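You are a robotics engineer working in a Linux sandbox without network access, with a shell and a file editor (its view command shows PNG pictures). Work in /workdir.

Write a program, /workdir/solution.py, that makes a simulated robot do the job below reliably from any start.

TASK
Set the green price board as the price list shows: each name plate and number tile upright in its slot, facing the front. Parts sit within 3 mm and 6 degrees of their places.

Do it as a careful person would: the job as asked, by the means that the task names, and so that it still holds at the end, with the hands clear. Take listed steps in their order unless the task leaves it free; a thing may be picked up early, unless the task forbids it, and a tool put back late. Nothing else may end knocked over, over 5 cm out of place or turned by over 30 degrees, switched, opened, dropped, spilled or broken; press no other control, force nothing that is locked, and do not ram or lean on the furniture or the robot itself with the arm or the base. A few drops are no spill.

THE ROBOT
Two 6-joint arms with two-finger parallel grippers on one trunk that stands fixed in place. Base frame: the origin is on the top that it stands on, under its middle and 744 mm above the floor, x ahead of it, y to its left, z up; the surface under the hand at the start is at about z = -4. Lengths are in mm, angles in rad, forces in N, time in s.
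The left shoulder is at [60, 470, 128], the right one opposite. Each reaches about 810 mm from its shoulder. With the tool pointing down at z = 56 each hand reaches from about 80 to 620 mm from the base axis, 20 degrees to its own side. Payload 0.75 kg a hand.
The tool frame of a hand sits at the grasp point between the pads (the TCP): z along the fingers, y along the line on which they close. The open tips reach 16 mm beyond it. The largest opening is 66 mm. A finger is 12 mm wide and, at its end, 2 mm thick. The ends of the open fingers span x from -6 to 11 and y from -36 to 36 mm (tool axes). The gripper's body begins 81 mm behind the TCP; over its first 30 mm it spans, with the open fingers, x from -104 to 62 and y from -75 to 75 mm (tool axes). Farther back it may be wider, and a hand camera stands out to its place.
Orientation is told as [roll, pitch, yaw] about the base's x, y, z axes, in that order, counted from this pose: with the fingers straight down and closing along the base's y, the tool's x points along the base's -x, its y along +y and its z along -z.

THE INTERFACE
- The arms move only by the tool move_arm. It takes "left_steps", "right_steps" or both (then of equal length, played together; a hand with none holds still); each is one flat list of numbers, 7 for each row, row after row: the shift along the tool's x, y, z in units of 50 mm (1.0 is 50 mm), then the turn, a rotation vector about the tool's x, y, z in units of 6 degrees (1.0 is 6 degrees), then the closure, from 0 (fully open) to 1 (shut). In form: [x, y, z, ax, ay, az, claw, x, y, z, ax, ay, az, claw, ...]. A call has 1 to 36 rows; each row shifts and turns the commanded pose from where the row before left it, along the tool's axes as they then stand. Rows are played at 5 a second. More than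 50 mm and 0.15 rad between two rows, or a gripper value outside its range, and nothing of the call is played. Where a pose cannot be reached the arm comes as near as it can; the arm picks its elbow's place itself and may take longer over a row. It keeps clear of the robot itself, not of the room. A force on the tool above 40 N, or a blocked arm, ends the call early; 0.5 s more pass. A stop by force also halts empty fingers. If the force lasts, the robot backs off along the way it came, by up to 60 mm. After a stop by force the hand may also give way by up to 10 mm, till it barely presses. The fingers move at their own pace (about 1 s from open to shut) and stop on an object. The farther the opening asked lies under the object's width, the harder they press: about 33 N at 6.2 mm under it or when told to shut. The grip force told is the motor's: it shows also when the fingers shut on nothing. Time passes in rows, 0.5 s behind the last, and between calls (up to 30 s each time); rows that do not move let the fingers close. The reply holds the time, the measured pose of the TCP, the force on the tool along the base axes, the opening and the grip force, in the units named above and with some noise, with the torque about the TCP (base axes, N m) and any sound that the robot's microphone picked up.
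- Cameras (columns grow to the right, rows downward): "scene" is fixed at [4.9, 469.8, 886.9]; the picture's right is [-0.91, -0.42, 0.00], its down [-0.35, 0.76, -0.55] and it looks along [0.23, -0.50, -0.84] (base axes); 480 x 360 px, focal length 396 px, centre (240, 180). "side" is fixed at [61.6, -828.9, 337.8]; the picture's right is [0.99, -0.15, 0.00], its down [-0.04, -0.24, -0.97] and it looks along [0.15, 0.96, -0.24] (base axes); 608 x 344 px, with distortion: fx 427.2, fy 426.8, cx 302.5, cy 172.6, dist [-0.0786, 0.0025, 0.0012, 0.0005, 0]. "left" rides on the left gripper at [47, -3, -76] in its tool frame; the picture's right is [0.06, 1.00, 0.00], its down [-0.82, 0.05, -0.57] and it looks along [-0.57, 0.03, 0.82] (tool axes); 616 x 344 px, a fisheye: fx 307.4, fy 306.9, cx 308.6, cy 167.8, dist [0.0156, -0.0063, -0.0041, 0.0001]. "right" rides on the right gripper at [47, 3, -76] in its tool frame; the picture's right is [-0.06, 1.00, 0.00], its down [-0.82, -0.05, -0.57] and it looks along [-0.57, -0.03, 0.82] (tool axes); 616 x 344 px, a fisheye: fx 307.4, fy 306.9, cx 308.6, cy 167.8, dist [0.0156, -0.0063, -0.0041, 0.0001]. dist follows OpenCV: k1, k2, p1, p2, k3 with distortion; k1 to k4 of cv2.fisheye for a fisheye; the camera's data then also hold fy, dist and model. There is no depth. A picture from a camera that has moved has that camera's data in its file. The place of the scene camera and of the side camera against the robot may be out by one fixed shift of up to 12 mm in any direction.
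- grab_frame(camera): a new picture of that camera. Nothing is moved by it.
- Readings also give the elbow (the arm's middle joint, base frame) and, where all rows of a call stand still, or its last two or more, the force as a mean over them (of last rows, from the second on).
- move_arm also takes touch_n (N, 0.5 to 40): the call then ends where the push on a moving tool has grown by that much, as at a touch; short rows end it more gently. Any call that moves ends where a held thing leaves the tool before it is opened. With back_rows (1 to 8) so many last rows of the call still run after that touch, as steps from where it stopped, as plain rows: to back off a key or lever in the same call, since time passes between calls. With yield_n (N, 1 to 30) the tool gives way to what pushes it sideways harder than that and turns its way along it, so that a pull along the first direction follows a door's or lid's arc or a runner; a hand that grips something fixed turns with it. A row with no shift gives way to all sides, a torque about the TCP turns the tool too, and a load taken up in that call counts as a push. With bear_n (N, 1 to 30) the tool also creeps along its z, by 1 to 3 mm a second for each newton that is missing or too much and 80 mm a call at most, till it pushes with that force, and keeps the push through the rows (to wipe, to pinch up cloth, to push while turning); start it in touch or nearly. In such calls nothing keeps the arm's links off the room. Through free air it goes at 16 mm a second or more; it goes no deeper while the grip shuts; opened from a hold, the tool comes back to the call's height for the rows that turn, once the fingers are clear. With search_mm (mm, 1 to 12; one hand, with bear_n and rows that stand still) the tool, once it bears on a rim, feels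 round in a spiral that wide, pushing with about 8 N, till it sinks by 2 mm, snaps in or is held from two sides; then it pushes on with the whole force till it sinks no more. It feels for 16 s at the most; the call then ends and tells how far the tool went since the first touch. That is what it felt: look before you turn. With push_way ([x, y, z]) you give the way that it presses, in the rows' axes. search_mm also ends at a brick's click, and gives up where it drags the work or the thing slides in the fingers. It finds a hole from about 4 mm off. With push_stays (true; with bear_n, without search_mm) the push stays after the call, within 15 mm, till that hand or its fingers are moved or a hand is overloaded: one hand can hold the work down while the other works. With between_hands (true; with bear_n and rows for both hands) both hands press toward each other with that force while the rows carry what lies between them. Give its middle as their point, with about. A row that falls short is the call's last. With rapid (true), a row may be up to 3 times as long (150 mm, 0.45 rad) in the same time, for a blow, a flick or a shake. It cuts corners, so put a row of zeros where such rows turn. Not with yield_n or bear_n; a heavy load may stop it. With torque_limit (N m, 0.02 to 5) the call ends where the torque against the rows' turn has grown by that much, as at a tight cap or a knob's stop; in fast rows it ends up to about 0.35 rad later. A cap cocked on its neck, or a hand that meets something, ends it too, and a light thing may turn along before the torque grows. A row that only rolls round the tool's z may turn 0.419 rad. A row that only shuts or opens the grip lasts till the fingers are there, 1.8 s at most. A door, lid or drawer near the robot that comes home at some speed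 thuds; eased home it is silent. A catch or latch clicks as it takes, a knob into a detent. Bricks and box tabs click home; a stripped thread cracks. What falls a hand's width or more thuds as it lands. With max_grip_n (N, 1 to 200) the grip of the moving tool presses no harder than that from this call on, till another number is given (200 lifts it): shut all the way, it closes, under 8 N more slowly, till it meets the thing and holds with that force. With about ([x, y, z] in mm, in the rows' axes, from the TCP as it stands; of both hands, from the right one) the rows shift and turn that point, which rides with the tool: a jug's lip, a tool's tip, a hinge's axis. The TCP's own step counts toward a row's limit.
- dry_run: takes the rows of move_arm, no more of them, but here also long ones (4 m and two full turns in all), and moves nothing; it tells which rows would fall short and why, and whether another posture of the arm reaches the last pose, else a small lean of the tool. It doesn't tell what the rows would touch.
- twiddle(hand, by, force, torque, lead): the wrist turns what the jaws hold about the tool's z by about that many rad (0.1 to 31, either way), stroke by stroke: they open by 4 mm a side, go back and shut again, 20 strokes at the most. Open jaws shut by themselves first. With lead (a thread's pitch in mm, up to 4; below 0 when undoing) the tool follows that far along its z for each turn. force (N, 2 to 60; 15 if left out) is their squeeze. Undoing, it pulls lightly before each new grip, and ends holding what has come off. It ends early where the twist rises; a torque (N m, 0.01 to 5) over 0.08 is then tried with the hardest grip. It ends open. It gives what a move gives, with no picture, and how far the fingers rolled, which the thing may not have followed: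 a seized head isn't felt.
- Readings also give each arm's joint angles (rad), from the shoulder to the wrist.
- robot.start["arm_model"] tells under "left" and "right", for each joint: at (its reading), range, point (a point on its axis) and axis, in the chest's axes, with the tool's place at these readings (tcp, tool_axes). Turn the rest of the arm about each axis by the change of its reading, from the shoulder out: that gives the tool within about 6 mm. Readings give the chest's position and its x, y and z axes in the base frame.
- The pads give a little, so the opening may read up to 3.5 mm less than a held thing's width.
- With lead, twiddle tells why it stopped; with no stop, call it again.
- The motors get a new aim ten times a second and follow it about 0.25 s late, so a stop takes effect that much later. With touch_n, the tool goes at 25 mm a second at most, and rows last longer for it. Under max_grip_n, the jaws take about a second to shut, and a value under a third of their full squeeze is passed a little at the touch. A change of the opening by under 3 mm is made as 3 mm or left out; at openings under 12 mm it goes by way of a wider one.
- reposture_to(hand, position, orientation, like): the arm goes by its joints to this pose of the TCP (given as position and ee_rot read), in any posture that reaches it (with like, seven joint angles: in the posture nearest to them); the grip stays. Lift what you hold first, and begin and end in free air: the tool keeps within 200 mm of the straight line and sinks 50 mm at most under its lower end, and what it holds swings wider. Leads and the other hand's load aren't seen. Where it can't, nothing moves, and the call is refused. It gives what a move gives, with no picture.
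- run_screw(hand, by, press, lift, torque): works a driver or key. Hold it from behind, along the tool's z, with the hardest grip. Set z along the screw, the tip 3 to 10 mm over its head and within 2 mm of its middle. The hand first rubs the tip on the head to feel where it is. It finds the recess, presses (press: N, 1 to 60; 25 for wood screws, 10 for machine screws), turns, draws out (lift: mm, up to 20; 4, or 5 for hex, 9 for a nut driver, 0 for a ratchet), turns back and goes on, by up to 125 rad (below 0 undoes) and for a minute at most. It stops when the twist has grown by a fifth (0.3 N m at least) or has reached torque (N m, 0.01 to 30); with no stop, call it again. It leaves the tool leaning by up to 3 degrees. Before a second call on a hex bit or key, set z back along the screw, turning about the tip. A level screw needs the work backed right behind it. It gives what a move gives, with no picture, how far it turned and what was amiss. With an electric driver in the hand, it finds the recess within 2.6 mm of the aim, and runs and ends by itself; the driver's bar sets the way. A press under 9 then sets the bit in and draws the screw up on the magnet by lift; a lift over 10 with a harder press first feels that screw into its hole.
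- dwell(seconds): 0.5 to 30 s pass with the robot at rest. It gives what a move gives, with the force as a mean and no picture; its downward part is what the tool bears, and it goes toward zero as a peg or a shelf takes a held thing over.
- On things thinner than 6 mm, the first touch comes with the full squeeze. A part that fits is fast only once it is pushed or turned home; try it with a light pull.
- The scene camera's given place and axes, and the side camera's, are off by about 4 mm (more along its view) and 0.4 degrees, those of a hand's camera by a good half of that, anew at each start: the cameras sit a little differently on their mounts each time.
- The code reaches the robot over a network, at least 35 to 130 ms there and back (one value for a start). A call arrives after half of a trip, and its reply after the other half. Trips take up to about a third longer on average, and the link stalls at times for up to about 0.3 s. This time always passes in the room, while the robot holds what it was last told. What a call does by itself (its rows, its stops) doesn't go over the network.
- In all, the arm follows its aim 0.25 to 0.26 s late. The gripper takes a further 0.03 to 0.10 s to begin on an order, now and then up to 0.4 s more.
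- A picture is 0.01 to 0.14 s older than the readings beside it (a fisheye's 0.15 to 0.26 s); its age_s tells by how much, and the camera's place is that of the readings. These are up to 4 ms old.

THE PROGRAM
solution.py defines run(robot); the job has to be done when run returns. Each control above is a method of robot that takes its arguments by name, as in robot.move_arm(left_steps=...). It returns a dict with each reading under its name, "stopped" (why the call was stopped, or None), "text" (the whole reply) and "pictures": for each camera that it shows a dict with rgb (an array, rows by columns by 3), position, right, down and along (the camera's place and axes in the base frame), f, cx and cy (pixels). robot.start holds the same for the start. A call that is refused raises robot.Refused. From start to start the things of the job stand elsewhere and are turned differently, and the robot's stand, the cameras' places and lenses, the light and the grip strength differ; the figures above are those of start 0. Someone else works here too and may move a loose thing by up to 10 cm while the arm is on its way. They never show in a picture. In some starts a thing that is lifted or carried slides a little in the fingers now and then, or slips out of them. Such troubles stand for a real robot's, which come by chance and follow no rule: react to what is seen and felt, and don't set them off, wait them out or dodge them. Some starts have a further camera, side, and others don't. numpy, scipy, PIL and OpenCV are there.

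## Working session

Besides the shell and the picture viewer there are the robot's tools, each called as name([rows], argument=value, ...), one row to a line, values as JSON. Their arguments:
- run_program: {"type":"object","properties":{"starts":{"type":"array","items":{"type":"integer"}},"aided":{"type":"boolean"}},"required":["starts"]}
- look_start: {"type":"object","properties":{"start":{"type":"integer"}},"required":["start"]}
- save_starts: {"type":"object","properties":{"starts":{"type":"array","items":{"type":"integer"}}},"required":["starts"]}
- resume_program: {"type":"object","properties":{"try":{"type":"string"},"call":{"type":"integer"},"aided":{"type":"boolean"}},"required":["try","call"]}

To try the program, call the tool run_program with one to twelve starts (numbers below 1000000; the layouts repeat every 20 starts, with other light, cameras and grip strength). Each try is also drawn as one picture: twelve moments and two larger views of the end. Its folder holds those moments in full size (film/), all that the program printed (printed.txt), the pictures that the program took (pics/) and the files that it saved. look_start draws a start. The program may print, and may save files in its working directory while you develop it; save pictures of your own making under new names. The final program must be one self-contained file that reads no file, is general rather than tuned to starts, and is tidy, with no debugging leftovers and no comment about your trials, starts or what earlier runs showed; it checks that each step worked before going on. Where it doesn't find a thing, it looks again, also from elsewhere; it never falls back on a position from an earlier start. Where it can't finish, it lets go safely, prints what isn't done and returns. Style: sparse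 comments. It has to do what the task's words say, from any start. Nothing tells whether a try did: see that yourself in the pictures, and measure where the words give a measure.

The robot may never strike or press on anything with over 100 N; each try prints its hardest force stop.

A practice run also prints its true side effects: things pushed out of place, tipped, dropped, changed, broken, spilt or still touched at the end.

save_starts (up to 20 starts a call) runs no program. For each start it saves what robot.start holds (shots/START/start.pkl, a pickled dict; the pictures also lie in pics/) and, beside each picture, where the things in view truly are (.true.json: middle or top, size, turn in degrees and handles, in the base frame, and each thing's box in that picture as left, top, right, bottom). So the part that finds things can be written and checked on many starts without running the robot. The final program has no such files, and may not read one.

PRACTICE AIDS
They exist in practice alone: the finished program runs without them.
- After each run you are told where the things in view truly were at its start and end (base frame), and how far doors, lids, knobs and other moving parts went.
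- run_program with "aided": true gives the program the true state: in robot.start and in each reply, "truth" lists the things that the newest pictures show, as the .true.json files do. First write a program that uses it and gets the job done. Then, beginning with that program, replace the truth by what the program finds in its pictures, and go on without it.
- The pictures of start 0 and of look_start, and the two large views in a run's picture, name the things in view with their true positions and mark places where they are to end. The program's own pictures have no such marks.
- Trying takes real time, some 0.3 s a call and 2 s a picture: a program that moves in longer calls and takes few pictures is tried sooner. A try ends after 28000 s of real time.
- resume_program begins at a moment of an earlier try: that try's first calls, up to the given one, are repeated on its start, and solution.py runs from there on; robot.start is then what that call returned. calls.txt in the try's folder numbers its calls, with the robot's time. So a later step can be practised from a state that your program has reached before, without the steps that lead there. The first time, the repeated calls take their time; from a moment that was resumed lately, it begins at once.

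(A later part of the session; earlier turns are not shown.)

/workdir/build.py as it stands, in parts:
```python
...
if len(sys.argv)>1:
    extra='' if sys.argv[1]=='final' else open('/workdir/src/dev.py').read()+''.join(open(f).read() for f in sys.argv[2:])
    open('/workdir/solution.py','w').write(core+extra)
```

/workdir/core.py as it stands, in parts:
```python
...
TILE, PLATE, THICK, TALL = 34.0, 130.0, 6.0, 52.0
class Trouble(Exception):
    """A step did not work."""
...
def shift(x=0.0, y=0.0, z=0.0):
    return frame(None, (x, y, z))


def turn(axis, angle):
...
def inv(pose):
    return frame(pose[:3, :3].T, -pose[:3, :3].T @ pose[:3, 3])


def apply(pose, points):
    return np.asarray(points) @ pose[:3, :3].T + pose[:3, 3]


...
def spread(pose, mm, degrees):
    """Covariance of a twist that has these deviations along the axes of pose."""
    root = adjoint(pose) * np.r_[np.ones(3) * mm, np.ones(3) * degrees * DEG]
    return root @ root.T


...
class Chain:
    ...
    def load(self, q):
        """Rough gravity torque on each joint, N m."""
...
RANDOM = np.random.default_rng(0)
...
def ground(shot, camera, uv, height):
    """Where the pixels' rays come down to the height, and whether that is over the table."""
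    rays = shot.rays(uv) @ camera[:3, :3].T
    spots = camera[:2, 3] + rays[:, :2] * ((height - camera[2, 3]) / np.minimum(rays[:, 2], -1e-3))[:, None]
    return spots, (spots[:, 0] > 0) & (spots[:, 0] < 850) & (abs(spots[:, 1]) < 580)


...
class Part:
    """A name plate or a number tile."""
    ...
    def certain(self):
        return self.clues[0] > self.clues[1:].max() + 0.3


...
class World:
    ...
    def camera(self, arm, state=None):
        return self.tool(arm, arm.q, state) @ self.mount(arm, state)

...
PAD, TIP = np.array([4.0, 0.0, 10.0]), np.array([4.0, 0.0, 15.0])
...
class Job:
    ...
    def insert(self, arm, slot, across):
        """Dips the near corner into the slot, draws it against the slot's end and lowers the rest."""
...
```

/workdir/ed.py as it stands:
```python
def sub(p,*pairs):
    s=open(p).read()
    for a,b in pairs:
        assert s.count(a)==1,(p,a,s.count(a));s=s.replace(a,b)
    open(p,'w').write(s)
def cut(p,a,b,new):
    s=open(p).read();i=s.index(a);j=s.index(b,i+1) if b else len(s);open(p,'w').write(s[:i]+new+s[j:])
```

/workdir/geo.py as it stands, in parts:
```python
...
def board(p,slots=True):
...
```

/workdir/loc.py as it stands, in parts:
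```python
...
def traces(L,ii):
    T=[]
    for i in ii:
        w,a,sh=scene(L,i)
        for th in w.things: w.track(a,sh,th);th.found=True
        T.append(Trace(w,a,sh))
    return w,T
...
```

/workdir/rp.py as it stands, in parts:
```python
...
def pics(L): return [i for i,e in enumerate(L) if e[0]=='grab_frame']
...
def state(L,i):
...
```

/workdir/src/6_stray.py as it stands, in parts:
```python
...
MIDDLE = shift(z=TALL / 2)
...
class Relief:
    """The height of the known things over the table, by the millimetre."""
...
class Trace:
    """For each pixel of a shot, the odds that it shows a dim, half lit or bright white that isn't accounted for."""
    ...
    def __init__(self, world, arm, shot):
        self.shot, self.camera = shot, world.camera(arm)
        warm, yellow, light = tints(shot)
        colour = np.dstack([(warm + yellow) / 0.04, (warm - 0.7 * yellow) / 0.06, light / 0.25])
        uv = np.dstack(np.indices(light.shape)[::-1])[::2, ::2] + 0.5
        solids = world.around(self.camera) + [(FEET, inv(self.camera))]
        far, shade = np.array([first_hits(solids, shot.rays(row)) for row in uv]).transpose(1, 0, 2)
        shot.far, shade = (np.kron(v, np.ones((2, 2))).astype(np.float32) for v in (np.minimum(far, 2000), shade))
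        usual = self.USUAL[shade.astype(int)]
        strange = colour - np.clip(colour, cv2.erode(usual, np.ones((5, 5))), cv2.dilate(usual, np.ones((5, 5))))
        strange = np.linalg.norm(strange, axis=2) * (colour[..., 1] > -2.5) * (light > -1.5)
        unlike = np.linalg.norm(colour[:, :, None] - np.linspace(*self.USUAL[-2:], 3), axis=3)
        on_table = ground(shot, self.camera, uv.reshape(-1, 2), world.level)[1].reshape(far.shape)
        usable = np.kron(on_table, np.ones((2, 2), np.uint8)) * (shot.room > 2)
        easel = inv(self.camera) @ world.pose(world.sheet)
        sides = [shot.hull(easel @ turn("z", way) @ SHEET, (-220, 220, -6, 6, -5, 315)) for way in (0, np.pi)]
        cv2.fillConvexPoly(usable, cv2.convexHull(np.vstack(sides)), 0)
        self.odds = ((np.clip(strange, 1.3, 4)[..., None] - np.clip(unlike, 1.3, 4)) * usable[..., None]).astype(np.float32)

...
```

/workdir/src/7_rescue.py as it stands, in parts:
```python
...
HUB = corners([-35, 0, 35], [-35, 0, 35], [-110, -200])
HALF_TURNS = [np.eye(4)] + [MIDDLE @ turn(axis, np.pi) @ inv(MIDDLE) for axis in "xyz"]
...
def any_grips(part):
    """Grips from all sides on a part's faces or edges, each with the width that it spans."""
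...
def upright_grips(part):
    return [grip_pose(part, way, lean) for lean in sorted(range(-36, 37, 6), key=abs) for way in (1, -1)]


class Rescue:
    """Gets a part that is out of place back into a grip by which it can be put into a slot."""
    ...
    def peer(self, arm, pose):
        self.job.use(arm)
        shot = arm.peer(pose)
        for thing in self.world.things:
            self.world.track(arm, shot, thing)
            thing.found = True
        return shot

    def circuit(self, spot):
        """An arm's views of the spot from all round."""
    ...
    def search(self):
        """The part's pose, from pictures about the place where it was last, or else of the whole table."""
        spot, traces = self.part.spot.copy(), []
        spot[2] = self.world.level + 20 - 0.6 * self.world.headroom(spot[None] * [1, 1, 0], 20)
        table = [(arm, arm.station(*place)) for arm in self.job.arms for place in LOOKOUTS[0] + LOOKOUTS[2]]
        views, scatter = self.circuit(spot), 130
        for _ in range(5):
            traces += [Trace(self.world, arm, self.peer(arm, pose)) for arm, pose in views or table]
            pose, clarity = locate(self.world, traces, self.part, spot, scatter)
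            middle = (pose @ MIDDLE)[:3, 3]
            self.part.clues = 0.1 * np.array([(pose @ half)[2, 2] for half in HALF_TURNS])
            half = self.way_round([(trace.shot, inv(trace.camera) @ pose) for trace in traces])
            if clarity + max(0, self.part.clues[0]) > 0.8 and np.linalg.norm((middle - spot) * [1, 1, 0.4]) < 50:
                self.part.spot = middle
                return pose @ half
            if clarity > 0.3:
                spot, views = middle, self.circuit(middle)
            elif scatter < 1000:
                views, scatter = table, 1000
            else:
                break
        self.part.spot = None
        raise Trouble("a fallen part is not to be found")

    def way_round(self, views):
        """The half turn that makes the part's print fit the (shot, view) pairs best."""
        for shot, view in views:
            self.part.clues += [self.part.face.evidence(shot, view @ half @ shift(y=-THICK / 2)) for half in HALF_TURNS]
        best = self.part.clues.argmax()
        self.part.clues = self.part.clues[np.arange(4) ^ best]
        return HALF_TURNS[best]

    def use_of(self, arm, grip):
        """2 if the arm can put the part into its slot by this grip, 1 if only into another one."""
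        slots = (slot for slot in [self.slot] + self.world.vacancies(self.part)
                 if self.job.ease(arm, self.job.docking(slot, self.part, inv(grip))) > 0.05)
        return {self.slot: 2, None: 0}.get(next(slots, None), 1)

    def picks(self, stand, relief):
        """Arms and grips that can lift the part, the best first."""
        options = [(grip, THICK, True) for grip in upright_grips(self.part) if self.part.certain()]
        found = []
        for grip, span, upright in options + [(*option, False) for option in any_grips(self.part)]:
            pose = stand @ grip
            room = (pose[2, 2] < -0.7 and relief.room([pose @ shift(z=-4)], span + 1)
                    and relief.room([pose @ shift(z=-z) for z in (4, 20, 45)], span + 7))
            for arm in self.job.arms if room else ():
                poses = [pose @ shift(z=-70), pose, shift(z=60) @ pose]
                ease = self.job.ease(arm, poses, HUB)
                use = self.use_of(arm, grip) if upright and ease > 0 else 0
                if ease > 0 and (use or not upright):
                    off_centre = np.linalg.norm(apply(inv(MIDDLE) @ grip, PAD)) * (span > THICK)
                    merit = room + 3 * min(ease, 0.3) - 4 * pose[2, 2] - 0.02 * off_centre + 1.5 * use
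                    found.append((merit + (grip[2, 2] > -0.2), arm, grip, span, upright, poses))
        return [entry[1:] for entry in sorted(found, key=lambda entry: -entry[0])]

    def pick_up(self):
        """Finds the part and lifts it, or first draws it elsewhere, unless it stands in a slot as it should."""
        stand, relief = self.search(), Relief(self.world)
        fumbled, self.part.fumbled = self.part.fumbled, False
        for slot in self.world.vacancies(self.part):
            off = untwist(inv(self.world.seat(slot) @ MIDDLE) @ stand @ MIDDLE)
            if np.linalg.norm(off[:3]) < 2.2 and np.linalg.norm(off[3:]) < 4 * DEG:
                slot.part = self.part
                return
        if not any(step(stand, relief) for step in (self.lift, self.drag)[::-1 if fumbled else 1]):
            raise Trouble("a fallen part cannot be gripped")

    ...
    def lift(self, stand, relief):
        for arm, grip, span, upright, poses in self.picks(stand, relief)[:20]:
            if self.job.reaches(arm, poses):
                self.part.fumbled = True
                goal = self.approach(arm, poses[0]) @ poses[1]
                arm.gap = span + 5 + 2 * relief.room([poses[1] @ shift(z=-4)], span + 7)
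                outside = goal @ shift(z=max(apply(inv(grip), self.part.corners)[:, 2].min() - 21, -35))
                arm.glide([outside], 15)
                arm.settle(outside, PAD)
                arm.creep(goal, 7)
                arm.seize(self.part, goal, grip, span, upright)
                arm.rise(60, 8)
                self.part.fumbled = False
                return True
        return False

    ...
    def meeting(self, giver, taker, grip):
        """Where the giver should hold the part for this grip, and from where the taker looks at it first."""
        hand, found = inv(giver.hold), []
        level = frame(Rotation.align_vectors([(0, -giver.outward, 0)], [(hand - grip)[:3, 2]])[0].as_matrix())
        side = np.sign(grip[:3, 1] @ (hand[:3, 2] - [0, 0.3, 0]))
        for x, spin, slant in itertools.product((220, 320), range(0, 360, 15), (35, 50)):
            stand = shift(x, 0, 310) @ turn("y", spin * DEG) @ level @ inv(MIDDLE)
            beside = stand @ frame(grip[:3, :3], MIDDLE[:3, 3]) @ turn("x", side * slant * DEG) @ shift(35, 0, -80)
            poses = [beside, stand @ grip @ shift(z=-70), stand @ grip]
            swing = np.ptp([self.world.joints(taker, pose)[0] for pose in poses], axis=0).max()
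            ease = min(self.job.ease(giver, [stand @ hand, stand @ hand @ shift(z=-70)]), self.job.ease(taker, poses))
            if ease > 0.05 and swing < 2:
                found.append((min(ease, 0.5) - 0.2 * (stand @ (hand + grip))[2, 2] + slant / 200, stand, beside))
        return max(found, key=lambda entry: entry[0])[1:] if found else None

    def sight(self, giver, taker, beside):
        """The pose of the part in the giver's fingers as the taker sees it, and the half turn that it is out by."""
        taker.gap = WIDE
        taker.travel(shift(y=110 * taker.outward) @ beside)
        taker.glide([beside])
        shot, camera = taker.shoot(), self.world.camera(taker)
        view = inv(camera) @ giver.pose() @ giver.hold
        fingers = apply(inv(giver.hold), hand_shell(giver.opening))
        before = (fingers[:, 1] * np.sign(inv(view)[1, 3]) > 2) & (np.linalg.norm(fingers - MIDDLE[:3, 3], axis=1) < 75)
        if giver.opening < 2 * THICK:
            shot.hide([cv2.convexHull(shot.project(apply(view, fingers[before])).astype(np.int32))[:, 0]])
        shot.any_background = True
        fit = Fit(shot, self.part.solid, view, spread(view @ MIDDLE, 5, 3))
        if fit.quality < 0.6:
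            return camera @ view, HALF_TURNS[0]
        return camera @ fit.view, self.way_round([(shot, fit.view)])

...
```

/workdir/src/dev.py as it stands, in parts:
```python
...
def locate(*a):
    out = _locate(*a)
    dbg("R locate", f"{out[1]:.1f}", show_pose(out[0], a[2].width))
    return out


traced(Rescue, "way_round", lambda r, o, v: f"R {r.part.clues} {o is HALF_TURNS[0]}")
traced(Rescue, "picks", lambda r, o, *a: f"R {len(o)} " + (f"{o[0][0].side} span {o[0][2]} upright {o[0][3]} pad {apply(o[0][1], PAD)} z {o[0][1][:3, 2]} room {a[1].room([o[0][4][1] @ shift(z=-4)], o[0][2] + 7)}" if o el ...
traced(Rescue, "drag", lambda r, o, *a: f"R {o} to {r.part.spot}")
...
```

View /workdir/v/m.png

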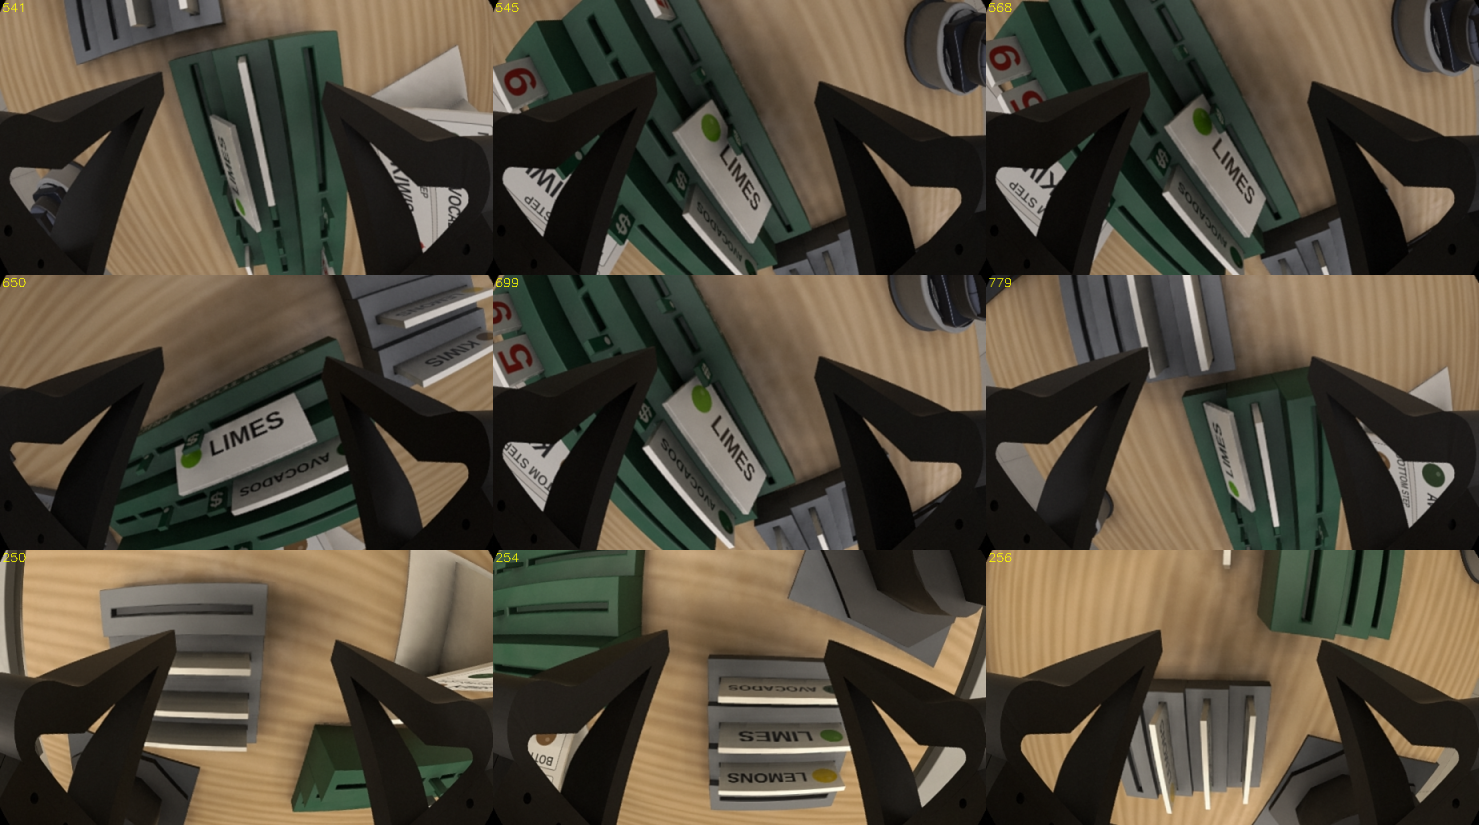

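```bash
cd /workdir && cat > /tmp/e.py <<'E'
import sys;sys.path.insert(0,'/workdir')
from ed import *
sub('src/6_stray.py',('''        on_table = ground(shot, self.camera, uv.reshape(-1, 2), world.level)[1].reshape(far.shape)
''','''        spots, on_table = ground(shot, self.camera, uv.reshape(-1, 2), world.level)
        on_table = (on_table & (abs(spots) < [680, 510]).all(1)).reshape(far.shape)
'''))
p='src/7_rescue.py'
cut(p,'        views, scatter = self.circuit(spot), 130','    def way_round','''        views, scatter = self.circuit(spot), 130
        for _ in range(6):
            traces += [Trace(self.world, arm, self.peer(arm, pose)) for arm, pose in views or table]
            pose, clarity = locate(self.world, traces, self.part, spot, scatter)
            middle = (pose @ MIDDLE)[:3, 3]
            self.part.clues = 0.1 * np.array([(pose @ half)[2, 2] for half in HALF_TURNS])
            half = self.way_round([(trace.shot, inv(trace.camera) @ pose) for trace in traces])
            if np.linalg.norm((middle - spot) * [1, 1, 0.4]) > 50:
                spot, views = middle, self.circuit(middle)
            elif clarity + max(0, self.part.clues[0]) > 0.8:
                self.part.spot = middle
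                return pose @ half
            elif scatter < 1000:
                views, scatter = table, 1000
            else:
                break
        self.part.spot = None
        raise Trouble("a fallen part is not to be found")

''')
cut(p,'    def picks(','    def pick_up(','''    def picks(self, stand, relief):
        """Ways to lift the part, the best first."""
        options = [(grip, THICK, True) for grip in upright_grips(self.part) if self.part.certain()]
        found = []
        for grip, span, upright in options + [(*option, False) for option in any_grips(self.part)]:
            # Fingers that shut on the faces of a leaning part turn it square to them.
            lean = np.clip(np.arcsin((stand @ grip)[2, 1] * 0.999), -0.6, 0.6)
            for skew in (0, lean / 2, lean) if span == THICK and abs(lean) > 0.15 else (0,):
                pose = stand @ grip @ shift(*PAD) @ turn("x", skew) @ shift(*-PAD)
                gap = span + 7 + round(12 * abs(skew))
                room = (pose[2, 2] < -0.7 and relief.room([pose @ shift(z=-4)], span + 1)
                        and relief.room([pose @ shift(z=-z) for z in (4, 20, 45)], gap))
                for arm in self.job.arms if room else ():
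                    poses = [pose @ shift(z=-70), pose, shift(z=60) @ pose]
                    ease = self.job.ease(arm, poses, HUB)
                    use = self.use_of(arm, grip) if upright and ease > 0 else 0
                    if ease > 0 and (use or not upright):
                        off_centre = np.linalg.norm(apply(inv(MIDDLE) @ grip, PAD)) * (span > THICK)
                        merit = (room + 3 * min(ease, 0.3) - 4 * pose[2, 2] - 0.02 * off_centre - 3 * abs(skew)
                                 + 1.5 * use + (grip[2, 2] > -0.2))
                        found.append((merit, arm, poses, gap + 2 * room - 2, grip, span, upright))
        return [entry[1:] for entry in sorted(found, key=lambda entry: -entry[0])]

''')
sub(p,('for arm, grip, span, upright, poses in','for arm, poses, gap, grip, span, upright in'),
('arm.gap = span + 5 + 2 * relief.room([poses[1] @ shift(z=-4)], span + 7)','arm.gap = gap'),
('spread(view @ MIDDLE, 5, 3)','spread(shift(*apply(view, MIDDLE[:3, 3])), (4, 4, 0.7), 2)'),
('''found.append((min(ease, 0.5) - 0.2 * (stand @ (hand + grip))[2, 2] + slant / 200, stand, beside))''',
'''found.append((min(ease, 0.5) - 0.2 * (stand @ (hand + grip))[2, 2] + RANDOM.random() / 5, stand, beside))'''))
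sub('src/dev.py',('''span {o[0][2]} upright {o[0][3]} pad {apply(o[0][1], PAD)} z {o[0][1][:3, 2]} room {a[1].room([o[0][4][1] @ shift(z=-4)], o[0][2] + 7)}''','''span {o[0][4]} upright {o[0][5]} pad {apply(o[0][3], PAD)} z {o[0][1][1][:3, 2]} gap {o[0][2]}'''))
E
python3 /tmp/e.py && python3 build.py dev src/x5.py && cat > rs.py <<'E'
"""rs.py RUN CALL WIDTH [n]: replay locate+picks on the last n pictures up to CALL"""
from loc import *
L=load(sys.argv[1]);i=int(sys.argv[2]);wd=float(sys.argv[3]);ii=[j for j in pics(L) if j<=i][-int((sys.argv[4:] or [4])[0]):]
w,T=traces(L,ii);spot=np.mean([t.camera[:3,3] for t in T],0);P,s=locate(w,T,Part(wd),spot,1000 if len(ii)>8 else 130);print(s,(P@MIDDLE)[:3,3],P[2,:3])
r=R();r.start=L[0][2];job=Job(r);w,arms=state(L,ii[-1]);job.world=w;job.arms=list(arms.values())
re=Rescue(job,Part(wd),w.board.slots[4 if wd>50 else 6]);re.part.clues[:]=0;rel=Relief(w);t0=time.time();pk=re.picks(P,rel);print(len(pk),time.time()-t0)
for a,poses,gap,grip,span,up in pk[:4]: print(a.side,gap,span,up,apply(grip,PAD),poses[1][:3,2])
E
python3 rs.py 022_start48 545 130; python3 rs.py 022_start48 783 130; python3 rs.py 022_start49 281 130 16
```

```text
4.033808498189131 [276.08  12.8   45.73] [ 0.01  0.5  -0.87]
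27 0.45978713035583496
right 20.0 6.0 False [57.  0.  8.] [-0.26 -0.01 -0.97]
right 20.0 6.0 False [45.6  0.   8. ] [-0.24  0.24 -0.94]
right 20.0 6.0 False [57.  0.  8.] [-0.24  0.24 -0.94]
right 23.0 6.0 False [57.  0.  8.] [-0.   -0.01 -1.  ]
4.022459724395276 [272.01  67.51  39.29] [ 0.   0.6 -0.8]
0 0.38317155838012695
0.5004290178189806 [344.08 138.04  29.19] [-0.11 -0.09  0.99]
149 0.4449765682220459
left 17.0 6.0 False [-57.   0.  26.] [ 0.12 -0.08 -0.99]
left 17.0 6.0 False [-57.   0.  35.] [ 0.12 -0.08 -0.99]
left 17.0 6.0 False [-57.   0.  44.] [ 0.12 -0.08 -0.99]
left 17.0 6.0 False [-45.6   0.   35. ] [ 0.12 -0.08 -0.99]
```

run_program(starts=[42,45,47,50,51,55], aided=true)

```text
start 42: the program ran to its end; ended at 867 s after 378 calls; force stops 0; side effects: none; picture: runs/023_start42/film.png
truly, at the start (base frame, mm): price board middle [306.0, 15.0, 58.0], turned -105.0 degrees; kiwi name plate middle [492.0, 333.0, 61.0], turned -94.0 degrees; number zero tile middle [327.0, -208.0, 31.0], turned -102.0 degrees; number seven tile middle [408.0, -273.0, 51.0], turned -102.0 degrees; number five tile middle [353.0, -308.0, 41.0], turned -102.0 degrees; avocado name plate middle [354.0, 342.0, 31.0], turned -94.0 degrees; number one tile middle [308.0, -298.0, 31.0], turned -102.0 degrees; number four tile middle [363.0, -263.0, 41.0], turned -102.0 degrees; number eight tile middle [398.0, -318.0, 51.0], turned -102.0 degrees; lime name plate middle [400.0, 339.0, 41.0], turned -94.0 degrees; number zero tile middle [318.0, -253.0, 31.0], turned -102.0 degrees; number five tile middle [343.0, -353.0, 41.0], turned -102.0 degrees; number nine tile middle [388.0, -363.0, 51.0], turned -102.0 degrees; number three tile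 middle [372.0, -218.0, 41.0], turned -102.0 degrees; number six tile middle [417.0, -228.0, 51.0], turned -102.0 degrees; number two tile middle [298.0, -343.0, 31.0], turned -102.0 degrees
truly, at the end (base frame, mm): price board middle [306.0, 15.0, 58.0], turned -105.0 degrees; kiwi name plate middle [492.0, 333.0, 61.0], turned -94.0 degrees; number zero tile middle [327.0, -208.0, 31.0], turned -102.0 degrees; number seven tile middle [235.0, -55.0, 36.0], turned -105.0 degrees; number five tile middle [331.0, -81.0, 100.0], turned -105.0 degrees; avocado name plate middle [328.0, 97.0, 68.0], turned -106.0 degrees; number one tile middle [308.0, -298.0, 31.0], turned -102.0 degrees; number four tile middle [363.0, -263.0, 41.0], turned -102.0 degrees; number eight tile middle [398.0, -318.0, 51.0], turned -102.0 degrees; lime name plate middle [377.0, 85.0, 100.0], turned -105.0 degrees; number zero tile middle [318.0, -253.0, 31.0], turned -102.0 degrees; number five tile middle [343.0, -353.0, 41.0], turned -102.0 degrees; number nine tile middle [320.0, -122.0, 100.0], turned -106.0 degrees; number three tile middle [372.0, -218.0, 41.0], turned -102.0 degrees; lemon name plate middle [447.0, 336.0, 51.0], turned -94.0 degrees; number two tile middle [298.0, -343.0, 31.0], turned -102.0 degrees
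calls 379 cpu 104

start 45: the program ran to its end; ended at 710 s after 345 calls; force stops 0; side effects: none; picture: runs/023_start45/film.png
truly, at the start (base frame, mm): price board middle [305.0, 7.0, 56.0], turned -95.0 degrees; kiwi name plate middle [321.0, 306.0, 59.0], turned -93.0 degrees; number zero tile middle [318.0, -284.0, 29.0], turned -75.0 degrees; number seven tile middle [419.0, -305.0, 49.0], turned -75.0 degrees; number five tile middle [386.0, -361.0, 39.0], turned -75.0 degrees; avocado name plate middle [183.0, 312.0, 29.0], turned -93.0 degrees; number one tile middle [341.0, -373.0, 29.0], turned -75.0 degrees; number four tile middle [374.0, -317.0, 39.0], turned -75.0 degrees; number eight tile middle [430.0, -350.0, 49.0], turned -75.0 degrees; lime name plate middle [229.0, 310.0, 39.0], turned -93.0 degrees; number zero tile middle [330.0, -328.0, 29.0], turned -75.0 degrees; number five tile middle [397.0, -406.0, 39.0], turned -75.0 degrees; number nine tile middle [442.0, -394.0, 49.0], turned -75.0 degrees; number three tile middle [362.0, -272.0, 39.0], turned -75.0 degrees; number six tile middle [407.0, -261.0, 49.0], turned -75.0 degrees; number two tile middle [353.0, -417.0, 29.0], turned -75.0 degrees
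truly, at the end (base frame, mm): price board middle [305.0, 7.0, 56.0], turned -95.0 degrees; kiwi name plate middle [263.0, 96.0, 34.0], turned -95.0 degrees; number zero tile middle [353.0, -27.0, 98.0], turned -95.0 degrees; number seven tile middle [418.0, -305.0, 49.0], turned -75.0 degrees; number five tile middle [386.0, -361.0, 39.0], turned -75.0 degrees; avocado name plate middle [183.0, 312.0, 29.0], turned -93.0 degrees; number one tile middle [341.0, -373.0, 29.0], turned -75.0 degrees; number four tile middle [299.0, -79.0, 66.0], turned -95.0 degrees; number eight tile middle [430.0, -350.0, 49.0], turned -75.0 degrees; lime name plate middle [362.0, 88.0, 98.0], turned -95.0 degrees; number zero tile middle [329.0, -328.0, 29.0], turned -75.0 degrees; number five tile middle [245.0, -117.0, 34.0], turned -95.0 degrees; number nine tile middle [442.0, -394.0, 49.0], turned -75.0 degrees; price list middle [624.0, 14.0, 129.0], turned -91.0 degrees; number two tile middle [353.0, -417.0, 29.0], turned -75.0 degrees; lemon name plate middle [275.0, 308.0, 49.0], turned -93.0 degrees
122 drop [23, 6] it slipped from the fingers
calls 346 cpu 69

start 47: the program ran to its end; ended at 1278 s after 543 calls; force stops 0; side effects: none; picture: runs/023_start47/film.png
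truly, at the start (base frame, mm): price board middle [290.0, 75.0, 55.0], turned -85.0 degrees; kiwi name plate middle [355.0, 354.0, 58.0], turned -115.0 degrees; number zero tile middle [237.0, -158.0, 28.0], turned -89.0 degrees; number seven tile middle [329.0, -202.0, 48.0], turned -89.0 degrees; number five tile middle [284.0, -249.0, 38.0], turned -89.0 degrees; avocado name plate middle [230.0, 414.0, 28.0], turned -115.0 degrees; number one tile middle [238.0, -250.0, 28.0], turned -89.0 degrees; number four tile middle [283.0, -203.0, 38.0], turned -89.0 degrees; number eight tile middle [330.0, -248.0, 48.0], turned -89.0 degrees; lime name plate middle [271.0, 394.0, 38.0], turned -115.0 degrees; number zero tile middle [237.0, -204.0, 28.0], turned -89.0 degrees; number five tile middle [285.0, -295.0, 38.0], turned -89.0 degrees; number nine tile middle [331.0, -294.0, 48.0], turned -89.0 degrees; price list middle [562.0, 123.0, 127.0], turned -93.0 degrees; number six tile middle [328.0, -156.0, 48.0], turned -89.0 degrees; number three tile middle [283.0, -157.0, 38.0], turned -89.0 degrees
truly, at the end (base frame, mm): price board middle [290.0, 75.0, 55.0], turned -85.0 degrees; kiwi name plate middle [233.0, 156.0, 33.0], turned -85.0 degrees; number zero tile middle [342.0, 49.0, 97.0], turned -85.0 degrees; number seven tile middle [329.0, -202.0, 48.0], turned -89.0 degrees; number five tile middle [284.0, -249.0, 38.0], turned -89.0 degrees; avocado name plate middle [227.0, 415.0, 28.0], turned -115.0 degrees; number one tile middle [238.0, -250.0, 28.0], turned -89.0 degrees; number four tile middle [297.0, -11.0, 65.0], turned -85.0 degrees; number eight tile middle [300.0, -52.0, 65.0], turned -86.0 degrees; lime name plate middle [333.0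, 164.0, 97.0], turned -86.0 degrees; number zero tile middle [237.0, -204.0, 28.0], turned -89.0 degrees; number five tile middle [281.0, -295.0, 38.0], turned -89.0 degrees; number nine tile middle [331.0, -294.0, 48.0], turned -89.0 degrees; number six tile middle [329.0, -156.0, 48.0], turned -89.0 degrees; number three tile middle [282.0, -157.0, 38.0], turned -90.0 degrees; price list middle [562.0, 123.0, 127.0], turned -93.0 degrees
419 advance [8] it slipped from the fingers
534 advance [8] it is not seated
calls 544 cpu 119

start 50: the program ran to its end; ended at 698 s after 333 calls; force stops 0; side effects: none; picture: runs/023_start50/film.png
truly, at the start (base frame, mm): price board middle [311.0, 38.0, 59.0], turned -92.0 degrees; kiwi name plate middle [400.0, 376.0, 62.0], turned -65.0 degrees; number zero tile middle [318.0, -239.0, 32.0], turned -88.0 degrees; number seven tile middle [412.0, -282.0, 52.0], turned -88.0 degrees; number five tile middle [368.0, -330.0, 42.0], turned -88.0 degrees; avocado name plate middle [275.0, 316.0, 32.0], turned -65.0 degrees; number one tile middle [322.0, -331.0, 32.0], turned -88.0 degrees; number four tile middle [366.0, -284.0, 42.0], turned -88.0 degrees; number eight tile middle [414.0, -328.0, 52.0], turned -88.0 degrees; lime name plate middle [316.0, 336.0, 42.0], turned -65.0 degrees; number zero tile middle [320.0, -285.0, 32.0], turned -88.0 degrees; number five tile middle [369.0, -376.0, 42.0], turned -88.0 degrees; number nine tile middle [415.0, -374.0, 52.0], turned -88.0 degrees; number three tile middle [364.0, -238.0, 42.0], turned -88.0 degrees; number six tile middle [410.0, -236.0, 52.0], turned -88.0 degrees; price list middle [574.0, 88.0, 132.0], turned -101.0 degrees
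truly, at the end (base frame, mm): price board middle [311.0, 38.0, 59.0], turned -92.0 degrees; kiwi name plate middle [264.0, 125.0, 37.0], turned 88.0 degrees; number zero tile middle [318.0, -239.0, 32.0], turned -88.0 degrees; number seven tile middle [258.0, -46.0, 37.0], turned -92.0 degrees; number five tile middle [368.0, -330.0, 42.0], turned -88.0 degrees; avocado name plate middle [275.0, 316.0, 32.0], turned -65.0 degrees; number one tile middle [322.0, -331.0, 32.0], turned -88.0 degrees; number four tile middle [309.0, -47.0, 69.0], turned -92.0 degrees; number eight tile middle [414.0, -328.0, 52.0], turned -88.0 degrees; lime name plate middle [363.0, 123.0, 101.0], turned -92.0 degrees; number zero tile middle [260.0, 10.0, 37.0], turned -92.0 degrees; number five tile middle [369.0, -376.0, 42.0], turned -88.0 degrees; number nine tile middle [415.0, -374.0, 52.0], turned -88.0 degrees; price list middle [574.0, 88.0, 132.0], turned -101.0 degrees; number two tile middle [323.0, -377.0, 32.0], turned -88.0 degrees; lemon name plate middle [361.0, 357.0, 52.0], turned -65.0 degrees
calls 334 cpu 65

start 51: the program ran to its end; ended at 1070 s after 467 calls; force stops 0; side effects: none; picture: runs/023_start51/film.png
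truly, at the start (base frame, mm): price board middle [345.0, 79.0, 56.0], turned -53.0 degrees; kiwi name plate middle [367.0, 374.0, 59.0], turned -97.0 degrees; number zero tile middle [262.0, -196.0, 29.0], turned -71.0 degrees; number seven tile middle [364.0, -209.0, 49.0], turned -71.0 degrees; number five tile middle [336.0, -268.0, 39.0], turned -71.0 degrees; avocado name plate middle [230.0, 391.0, 29.0], turned -97.0 degrees; number one tile middle [292.0, -283.0, 29.0], turned -71.0 degrees; number four tile middle [321.0, -225.0, 39.0], turned -71.0 degrees; number eight tile middle [379.0, -253.0, 49.0], turned -71.0 degrees; lime name plate middle [276.0, 385.0, 39.0], turned -97.0 degrees; number zero tile middle [277.0, -240.0, 29.0], turned -71.0 degrees; number five tile middle [351.0, -311.0, 39.0], turned -71.0 degrees; number nine tile middle [394.0, -296.0, 49.0], turned -71.0 degrees; number six tile middle [349.0, -166.0, 49.0], turned -71.0 degrees; number three tile middle [305.0, -181.0, 39.0], turned -71.0 degrees; tile holder middle [328.0, -246.0, 15.0], turned -71.0 degrees
truly, at the end (base frame, mm): price board middle [345.0, 79.0, 56.0], turned -53.0 degrees; kiwi name plate middle [253.0, 116.0, 34.0], turned -53.0 degrees; number zero tile middle [324.0, 24.0, 34.0], turned -53.0 degrees; number seven tile middle [364.0, -209.0, 49.0], turned -70.0 degrees; number five tile middle [337.0, -268.0, 39.0], turned -70.0 degrees; avocado name plate middle [293.0, 147.0, 66.0], turned -53.0 degrees; number one tile middle [364.0, 55.0, 66.0], turned -53.0 degrees; number four tile middle [321.0, -224.0, 39.0], turned -70.0 degrees; number eight tile middle [380.0, -252.0, 49.0], turned -70.0 degrees; lime name plate middle [279.0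, 385.0, 39.0], turned -97.0 degrees; number zero tile middle [278.0, -240.0, 29.0], turned -70.0 degrees; number five tile middle [437.0, 41.0, 98.0], turned -53.0 degrees; number nine tile middle [395.0, -296.0, 49.0], turned -70.0 degrees; lemon name plate middle [322.0, 380.0, 49.0], turned -97.0 degrees; plate holder middle [299.0, 383.0, 20.0], turned -97.0 degrees; number two tile middle [309.0, -327.0, 29.0], turned -70.0 degrees
359 advance [0] it is not seated
calls 468 cpu 107

start 55: the program ran to its end; ended at 1011 s after 452 calls; force stops 0; side effects: none; picture: runs/023_start55/film.png
truly, at the start (base frame, mm): price board middle [304.0, 66.0, 55.0], turned 93.0 degrees; kiwi name plate middle [362.0, 368.0, 58.0], turned -88.0 degrees; number zero tile middle [223.0, -179.0, 28.0], turned -94.0 degrees; number seven tile middle [312.0, -231.0, 48.0], turned -94.0 degrees; number five tile middle [263.0, -274.0, 38.0], turned -94.0 degrees; avocado name plate middle [224.0, 363.0, 28.0], turned -88.0 degrees; number one tile middle [217.0, -271.0, 28.0], turned -94.0 degrees; number four tile middle [266.0, -228.0, 38.0], turned -94.0 degrees; number eight tile middle [309.0, -277.0, 48.0], turned -94.0 degrees; lime name plate middle [270.0, 365.0, 38.0], turned -88.0 degrees; number zero tile middle [220.0, -225.0, 28.0], turned -94.0 degrees; number five tile middle [260.0, -319.0, 38.0], turned -94.0 degrees; number nine tile middle [306.0, -322.0, 48.0], turned -94.0 degrees; number six tile middle [315.0, -185.0, 48.0], turned -94.0 degrees; price list middle [498.0, 42.0, 128.0], turned -89.0 degrees; number three tile middle [269.0, -182.0, 38.0], turned -94.0 degrees
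truly, at the end (base frame, mm): price board middle [304.0, 66.0, 55.0], turned 93.0 degrees; kiwi name plate middle [362.0, 368.0, 58.0], turned -88.0 degrees; number zero tile middle [223.0, -179.0, 28.0], turned -94.0 degrees; number seven tile middle [312.0, -231.0, 48.0], turned -94.0 degrees; number five tile middle [347.0, 195.0, 33.0], turned 93.0 degrees; avocado name plate middle [308.0, -21.0, 65.0], turned 93.0 degrees; number one tile middle [217.0, -271.0, 28.0], turned -94.0 degrees; number four tile middle [299.0, 152.0, 65.0], turned 93.0 degrees; number eight tile middle [297.0, 193.0, 65.0], turned 93.0 degrees; lime name plate middle [258.0, -23.0, 97.0], turned 93.0 degrees; number zero tile middle [220.0, -225.0, 28.0], turned -94.0 degrees; number five tile middle [260.0, -320.0, 38.0], turned -94.0 degrees; number nine tile middle [306.0, -323.0, 48.0], turned -94.0 degrees; number three tile middle [269.0, -182.0, 38.0], turned -94.0 degrees; number six tile middle [316.0, -186.0, 48.0], turned -94.0 degrees; tile holder middle [265.0, -251.0, 14.0], turned -94.0 degrees
calls 453 cpu 93
```

```bash
cd /workdir && wc -l src/* && cat nt.sh && grep "R END" runs/023_*/notes.txt | cut -c1-200
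```

```text
   131 src/1_geometry.py
   414 src/2_vision.py
   250 src/3_world.py
   215 src/4_arm.py
   104 src/5_reading.py
   127 src/6_stray.py
   273 src/7_rescue.py
   340 src/8_task.py
   120 src/dev.py
     7 src/x1.py
    21 src/x2.py
    60 src/x3.py
    31 src/x4.py
    31 src/x5.py
    18 src/x6.py
  2142 total
#!/bin/bash
# nt.sh run from to [pattern]
awk -F'[][]' -v a=$2 -v b=$3 '$2>=a && $2<=b' /workdir/runs/$1/notes.txt | grep -E "${4:- R |TROUBLE}" | sed -E 's/ +/ /g; s/\[ /[/g; s/ \]/]/g' | cut -c1-${5:-170}
runs/023_start42/notes.txt:[130] R END True [237.8 -53.1  35.4] tilt 0 yaw -105 up[0. 0. 1.] true number seven [-2.8 -1.9  0.6] tilt 0 yaw -105.0
runs/023_start42/notes.txt:[174] R END True [334.1 -79.   99.6] tilt 0 yaw -105 up[0. 0. 1.] true number five  [-3.1 -2.   0.4] tilt 0 yaw -105.0
runs/023_start42/notes.txt:[263] R END True [ 323.4 -119.6   99.6] tilt 0 yaw -105 up[0. 0. 1.] true number nine  [-3.4 -2.4  0.4] tilt 0 yaw -106.0
runs/023_start42/notes.txt:[356] R END True [330.6 100.1  67.9] tilt 0 yaw -105 up[0. 0. 1.] true avocado name [-2.6 -3.1  0.1] tilt 0 yaw -106.0
runs/023_start42/notes.txt:[378] R END True [378.9  87.2  99.9] tilt 0 yaw -105 up[0. 0. 1.] true lime name pl [-1.9 -2.2  0.1] tilt 0 yaw -105.0
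runs/023_start45/notes.txt:[110] R END True [ 239.6 -116.3   34.3] tilt 0 yaw -95 up[0. 0. 1.] true number five  [ 5.4 -0.7 -0.3] tilt 0 yaw -95.0
runs/023_start45/notes.txt:[172] R END True [293.4 -78.7  66.2] tilt 0 yaw -95 up[0. 0. 1.] true number four  [ 5.6 -0.3 -0.2] tilt 0 yaw -95.0
runs/023_start45/notes.txt:[250] R END True [347.7 -26.8  98.2] tilt 0 yaw -95 up[0. 0. 1.] true number zero  [ 5.3 -0.2 -0.2] tilt 0 yaw -95.0
runs/023_start45/notes.txt:[271] R END True [258.2  96.9  34.4] tilt 0 yaw -95 up[0. 0. 1.] true kiwi name pl [ 3.8 -0.9 -0.4] tilt 0 yaw -95.0
runs/023_start45/notes.txt:[345] R END True [357.6  88.6  98.4] tilt 0 yaw -95 up[0. 0. 1.] true lime name pl [ 4.4 -0.6 -0.4] tilt 0 yaw -95.0
runs/023_start47/notes.txt:[119] R END True [293.  -15.   65.4] tilt 0 yaw -86 up[0. 0. 1.] true number four  [ 4.   4.  -0.4] tilt 1 yaw -85.0
runs/023_start47/notes.txt:[192] R END True [295.5 -55.8  65.3] tilt 0 yaw -86 up[0. 0. 1.] true number eight [ 4.5  3.8 -0.3] tilt 0 yaw -86.0
runs/023_start47/notes.txt:[279] R END True [338.2  45.   97.2] tilt 0 yaw -86 up[0. 0. 1.] true number zero  [ 3.8  4.  -0.2] tilt 0 yaw -85.0
runs/023_start47/notes.txt:[354] R END True [230.6 153.2  33. ] tilt 0 yaw -86 up[0. 0. 1.] true kiwi name pl [2.4 2.8 0. ] tilt 0 yaw -85.0
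runs/023_start47/notes.txt:[543] R END True [330.5 159.9  97.1] tilt 0 yaw -86 up[0. 0. 1.] true lime name pl [ 2.5  4.1 -0.1] tilt 0 yaw -86.0
runs/023_start50/notes.txt:[112] R END True [261.2  12.1  38. ] tilt 0 yaw -91 up[0. 0. 1.] true number zero  [-1.2 -2.1 -1. ] tilt 0 yaw -92.0
runs/023_start50/notes.txt:[176] R END True [259.6 -44.   37.9] tilt 0 yaw -92 up[0. 0. 1.] true number seven [-1.6 -2.  -0.9] tilt 0 yaw -92.0
runs/023_start50/notes.txt:[237] R END True [310.  -45.2  69.8] tilt 0 yaw -91 up[0. 0. 1.] true number four  [-1.  -1.8 -0.8] tilt 0 yaw -92.0
runs/023_start50/notes.txt:[313] R END True [263.8 127.8  37.5] tilt 0 yaw -91 up[0. 0. 1.] true kiwi name pl [ 0.2 -2.8 -0.5] tilt 180 yaw 88.0
runs/023_start50/notes.txt:[333] R END True [363.9 126.  101.5] tilt 0 yaw -91 up[0. 0. 1.] true lime name pl [-0.9 -3.  -0.5] tilt 0 yaw -92.0
runs/023_start51/notes.txt:[64] R END True [327.3  25.2  33.2] tilt 0 yaw -53 up[0. 0. 1.] true number zero  [-3.3 -1.2  0.8] tilt 0 yaw -53.0
runs/023_start51/notes.txt:[137] R END True [366.9  55.2  65.3] tilt 0 yaw -53 up[0. 0. 1.] true number one t [-2.9 -0.2  0.7] tilt 0 yaw -53.0
runs/023_start51/notes.txt:[271] R END True [440.4  40.9  97.2] tilt 0 yaw -53 up[0. 0. 1.] true number five  [-3.4  0.1  0.8] tilt 0 yaw -53.0
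runs/023_start51/notes.txt:[369] R END True [256.8 116.9  33.3] tilt 0 yaw -53 up[0. 0. 1.] true kiwi name pl [-3.8 -0.9  0.7] tilt 0 yaw -53.0
runs/023_start51/notes.txt:[467] R END True [296.6 147.3  65.3] tilt 0 yaw -53 up[0. 0. 1.] true avocado name [-3.6 -0.3  0.7] tilt 0 yaw -53.0
runs/023_start55/notes.txt:[168] R END True [346.5 192.2  33.3] tilt 0 yaw 92 up[0. 0. 1.] true number five  [ 0.5  2.8 -0.3] tilt 0 yaw 93.0
runs/023_start55/notes.txt:[230] R END True [298.4 147.8  65.3] tilt 0 yaw 92 up[0. 0. 1.] true number four  [ 0.6  4.2 -0.3] tilt 0 yaw 93.0
runs/023_start55/notes.txt:[305] R END True [296.4 189.8  65.3] tilt 0 yaw 92 up[0. 0. 1.] true number eight [ 0.6  3.2 -0.3] tilt 0 yaw 93.0
runs/023_start55/notes.txt:[366] R END True [305.  -24.2  65.1] tilt 0 yaw 92 up[0. 0. 1.] true avocado name [ 3.   3.2 -0.1] tilt 0 yaw 93.0
runs/023_start55/notes.txt:[452] R END True [255.3 -26.2  97. ] tilt 0 yaw 92 up[0. 0. 1.] true lime name pl [2.7 3.2 0. ] tilt 0 yaw 93.0
```

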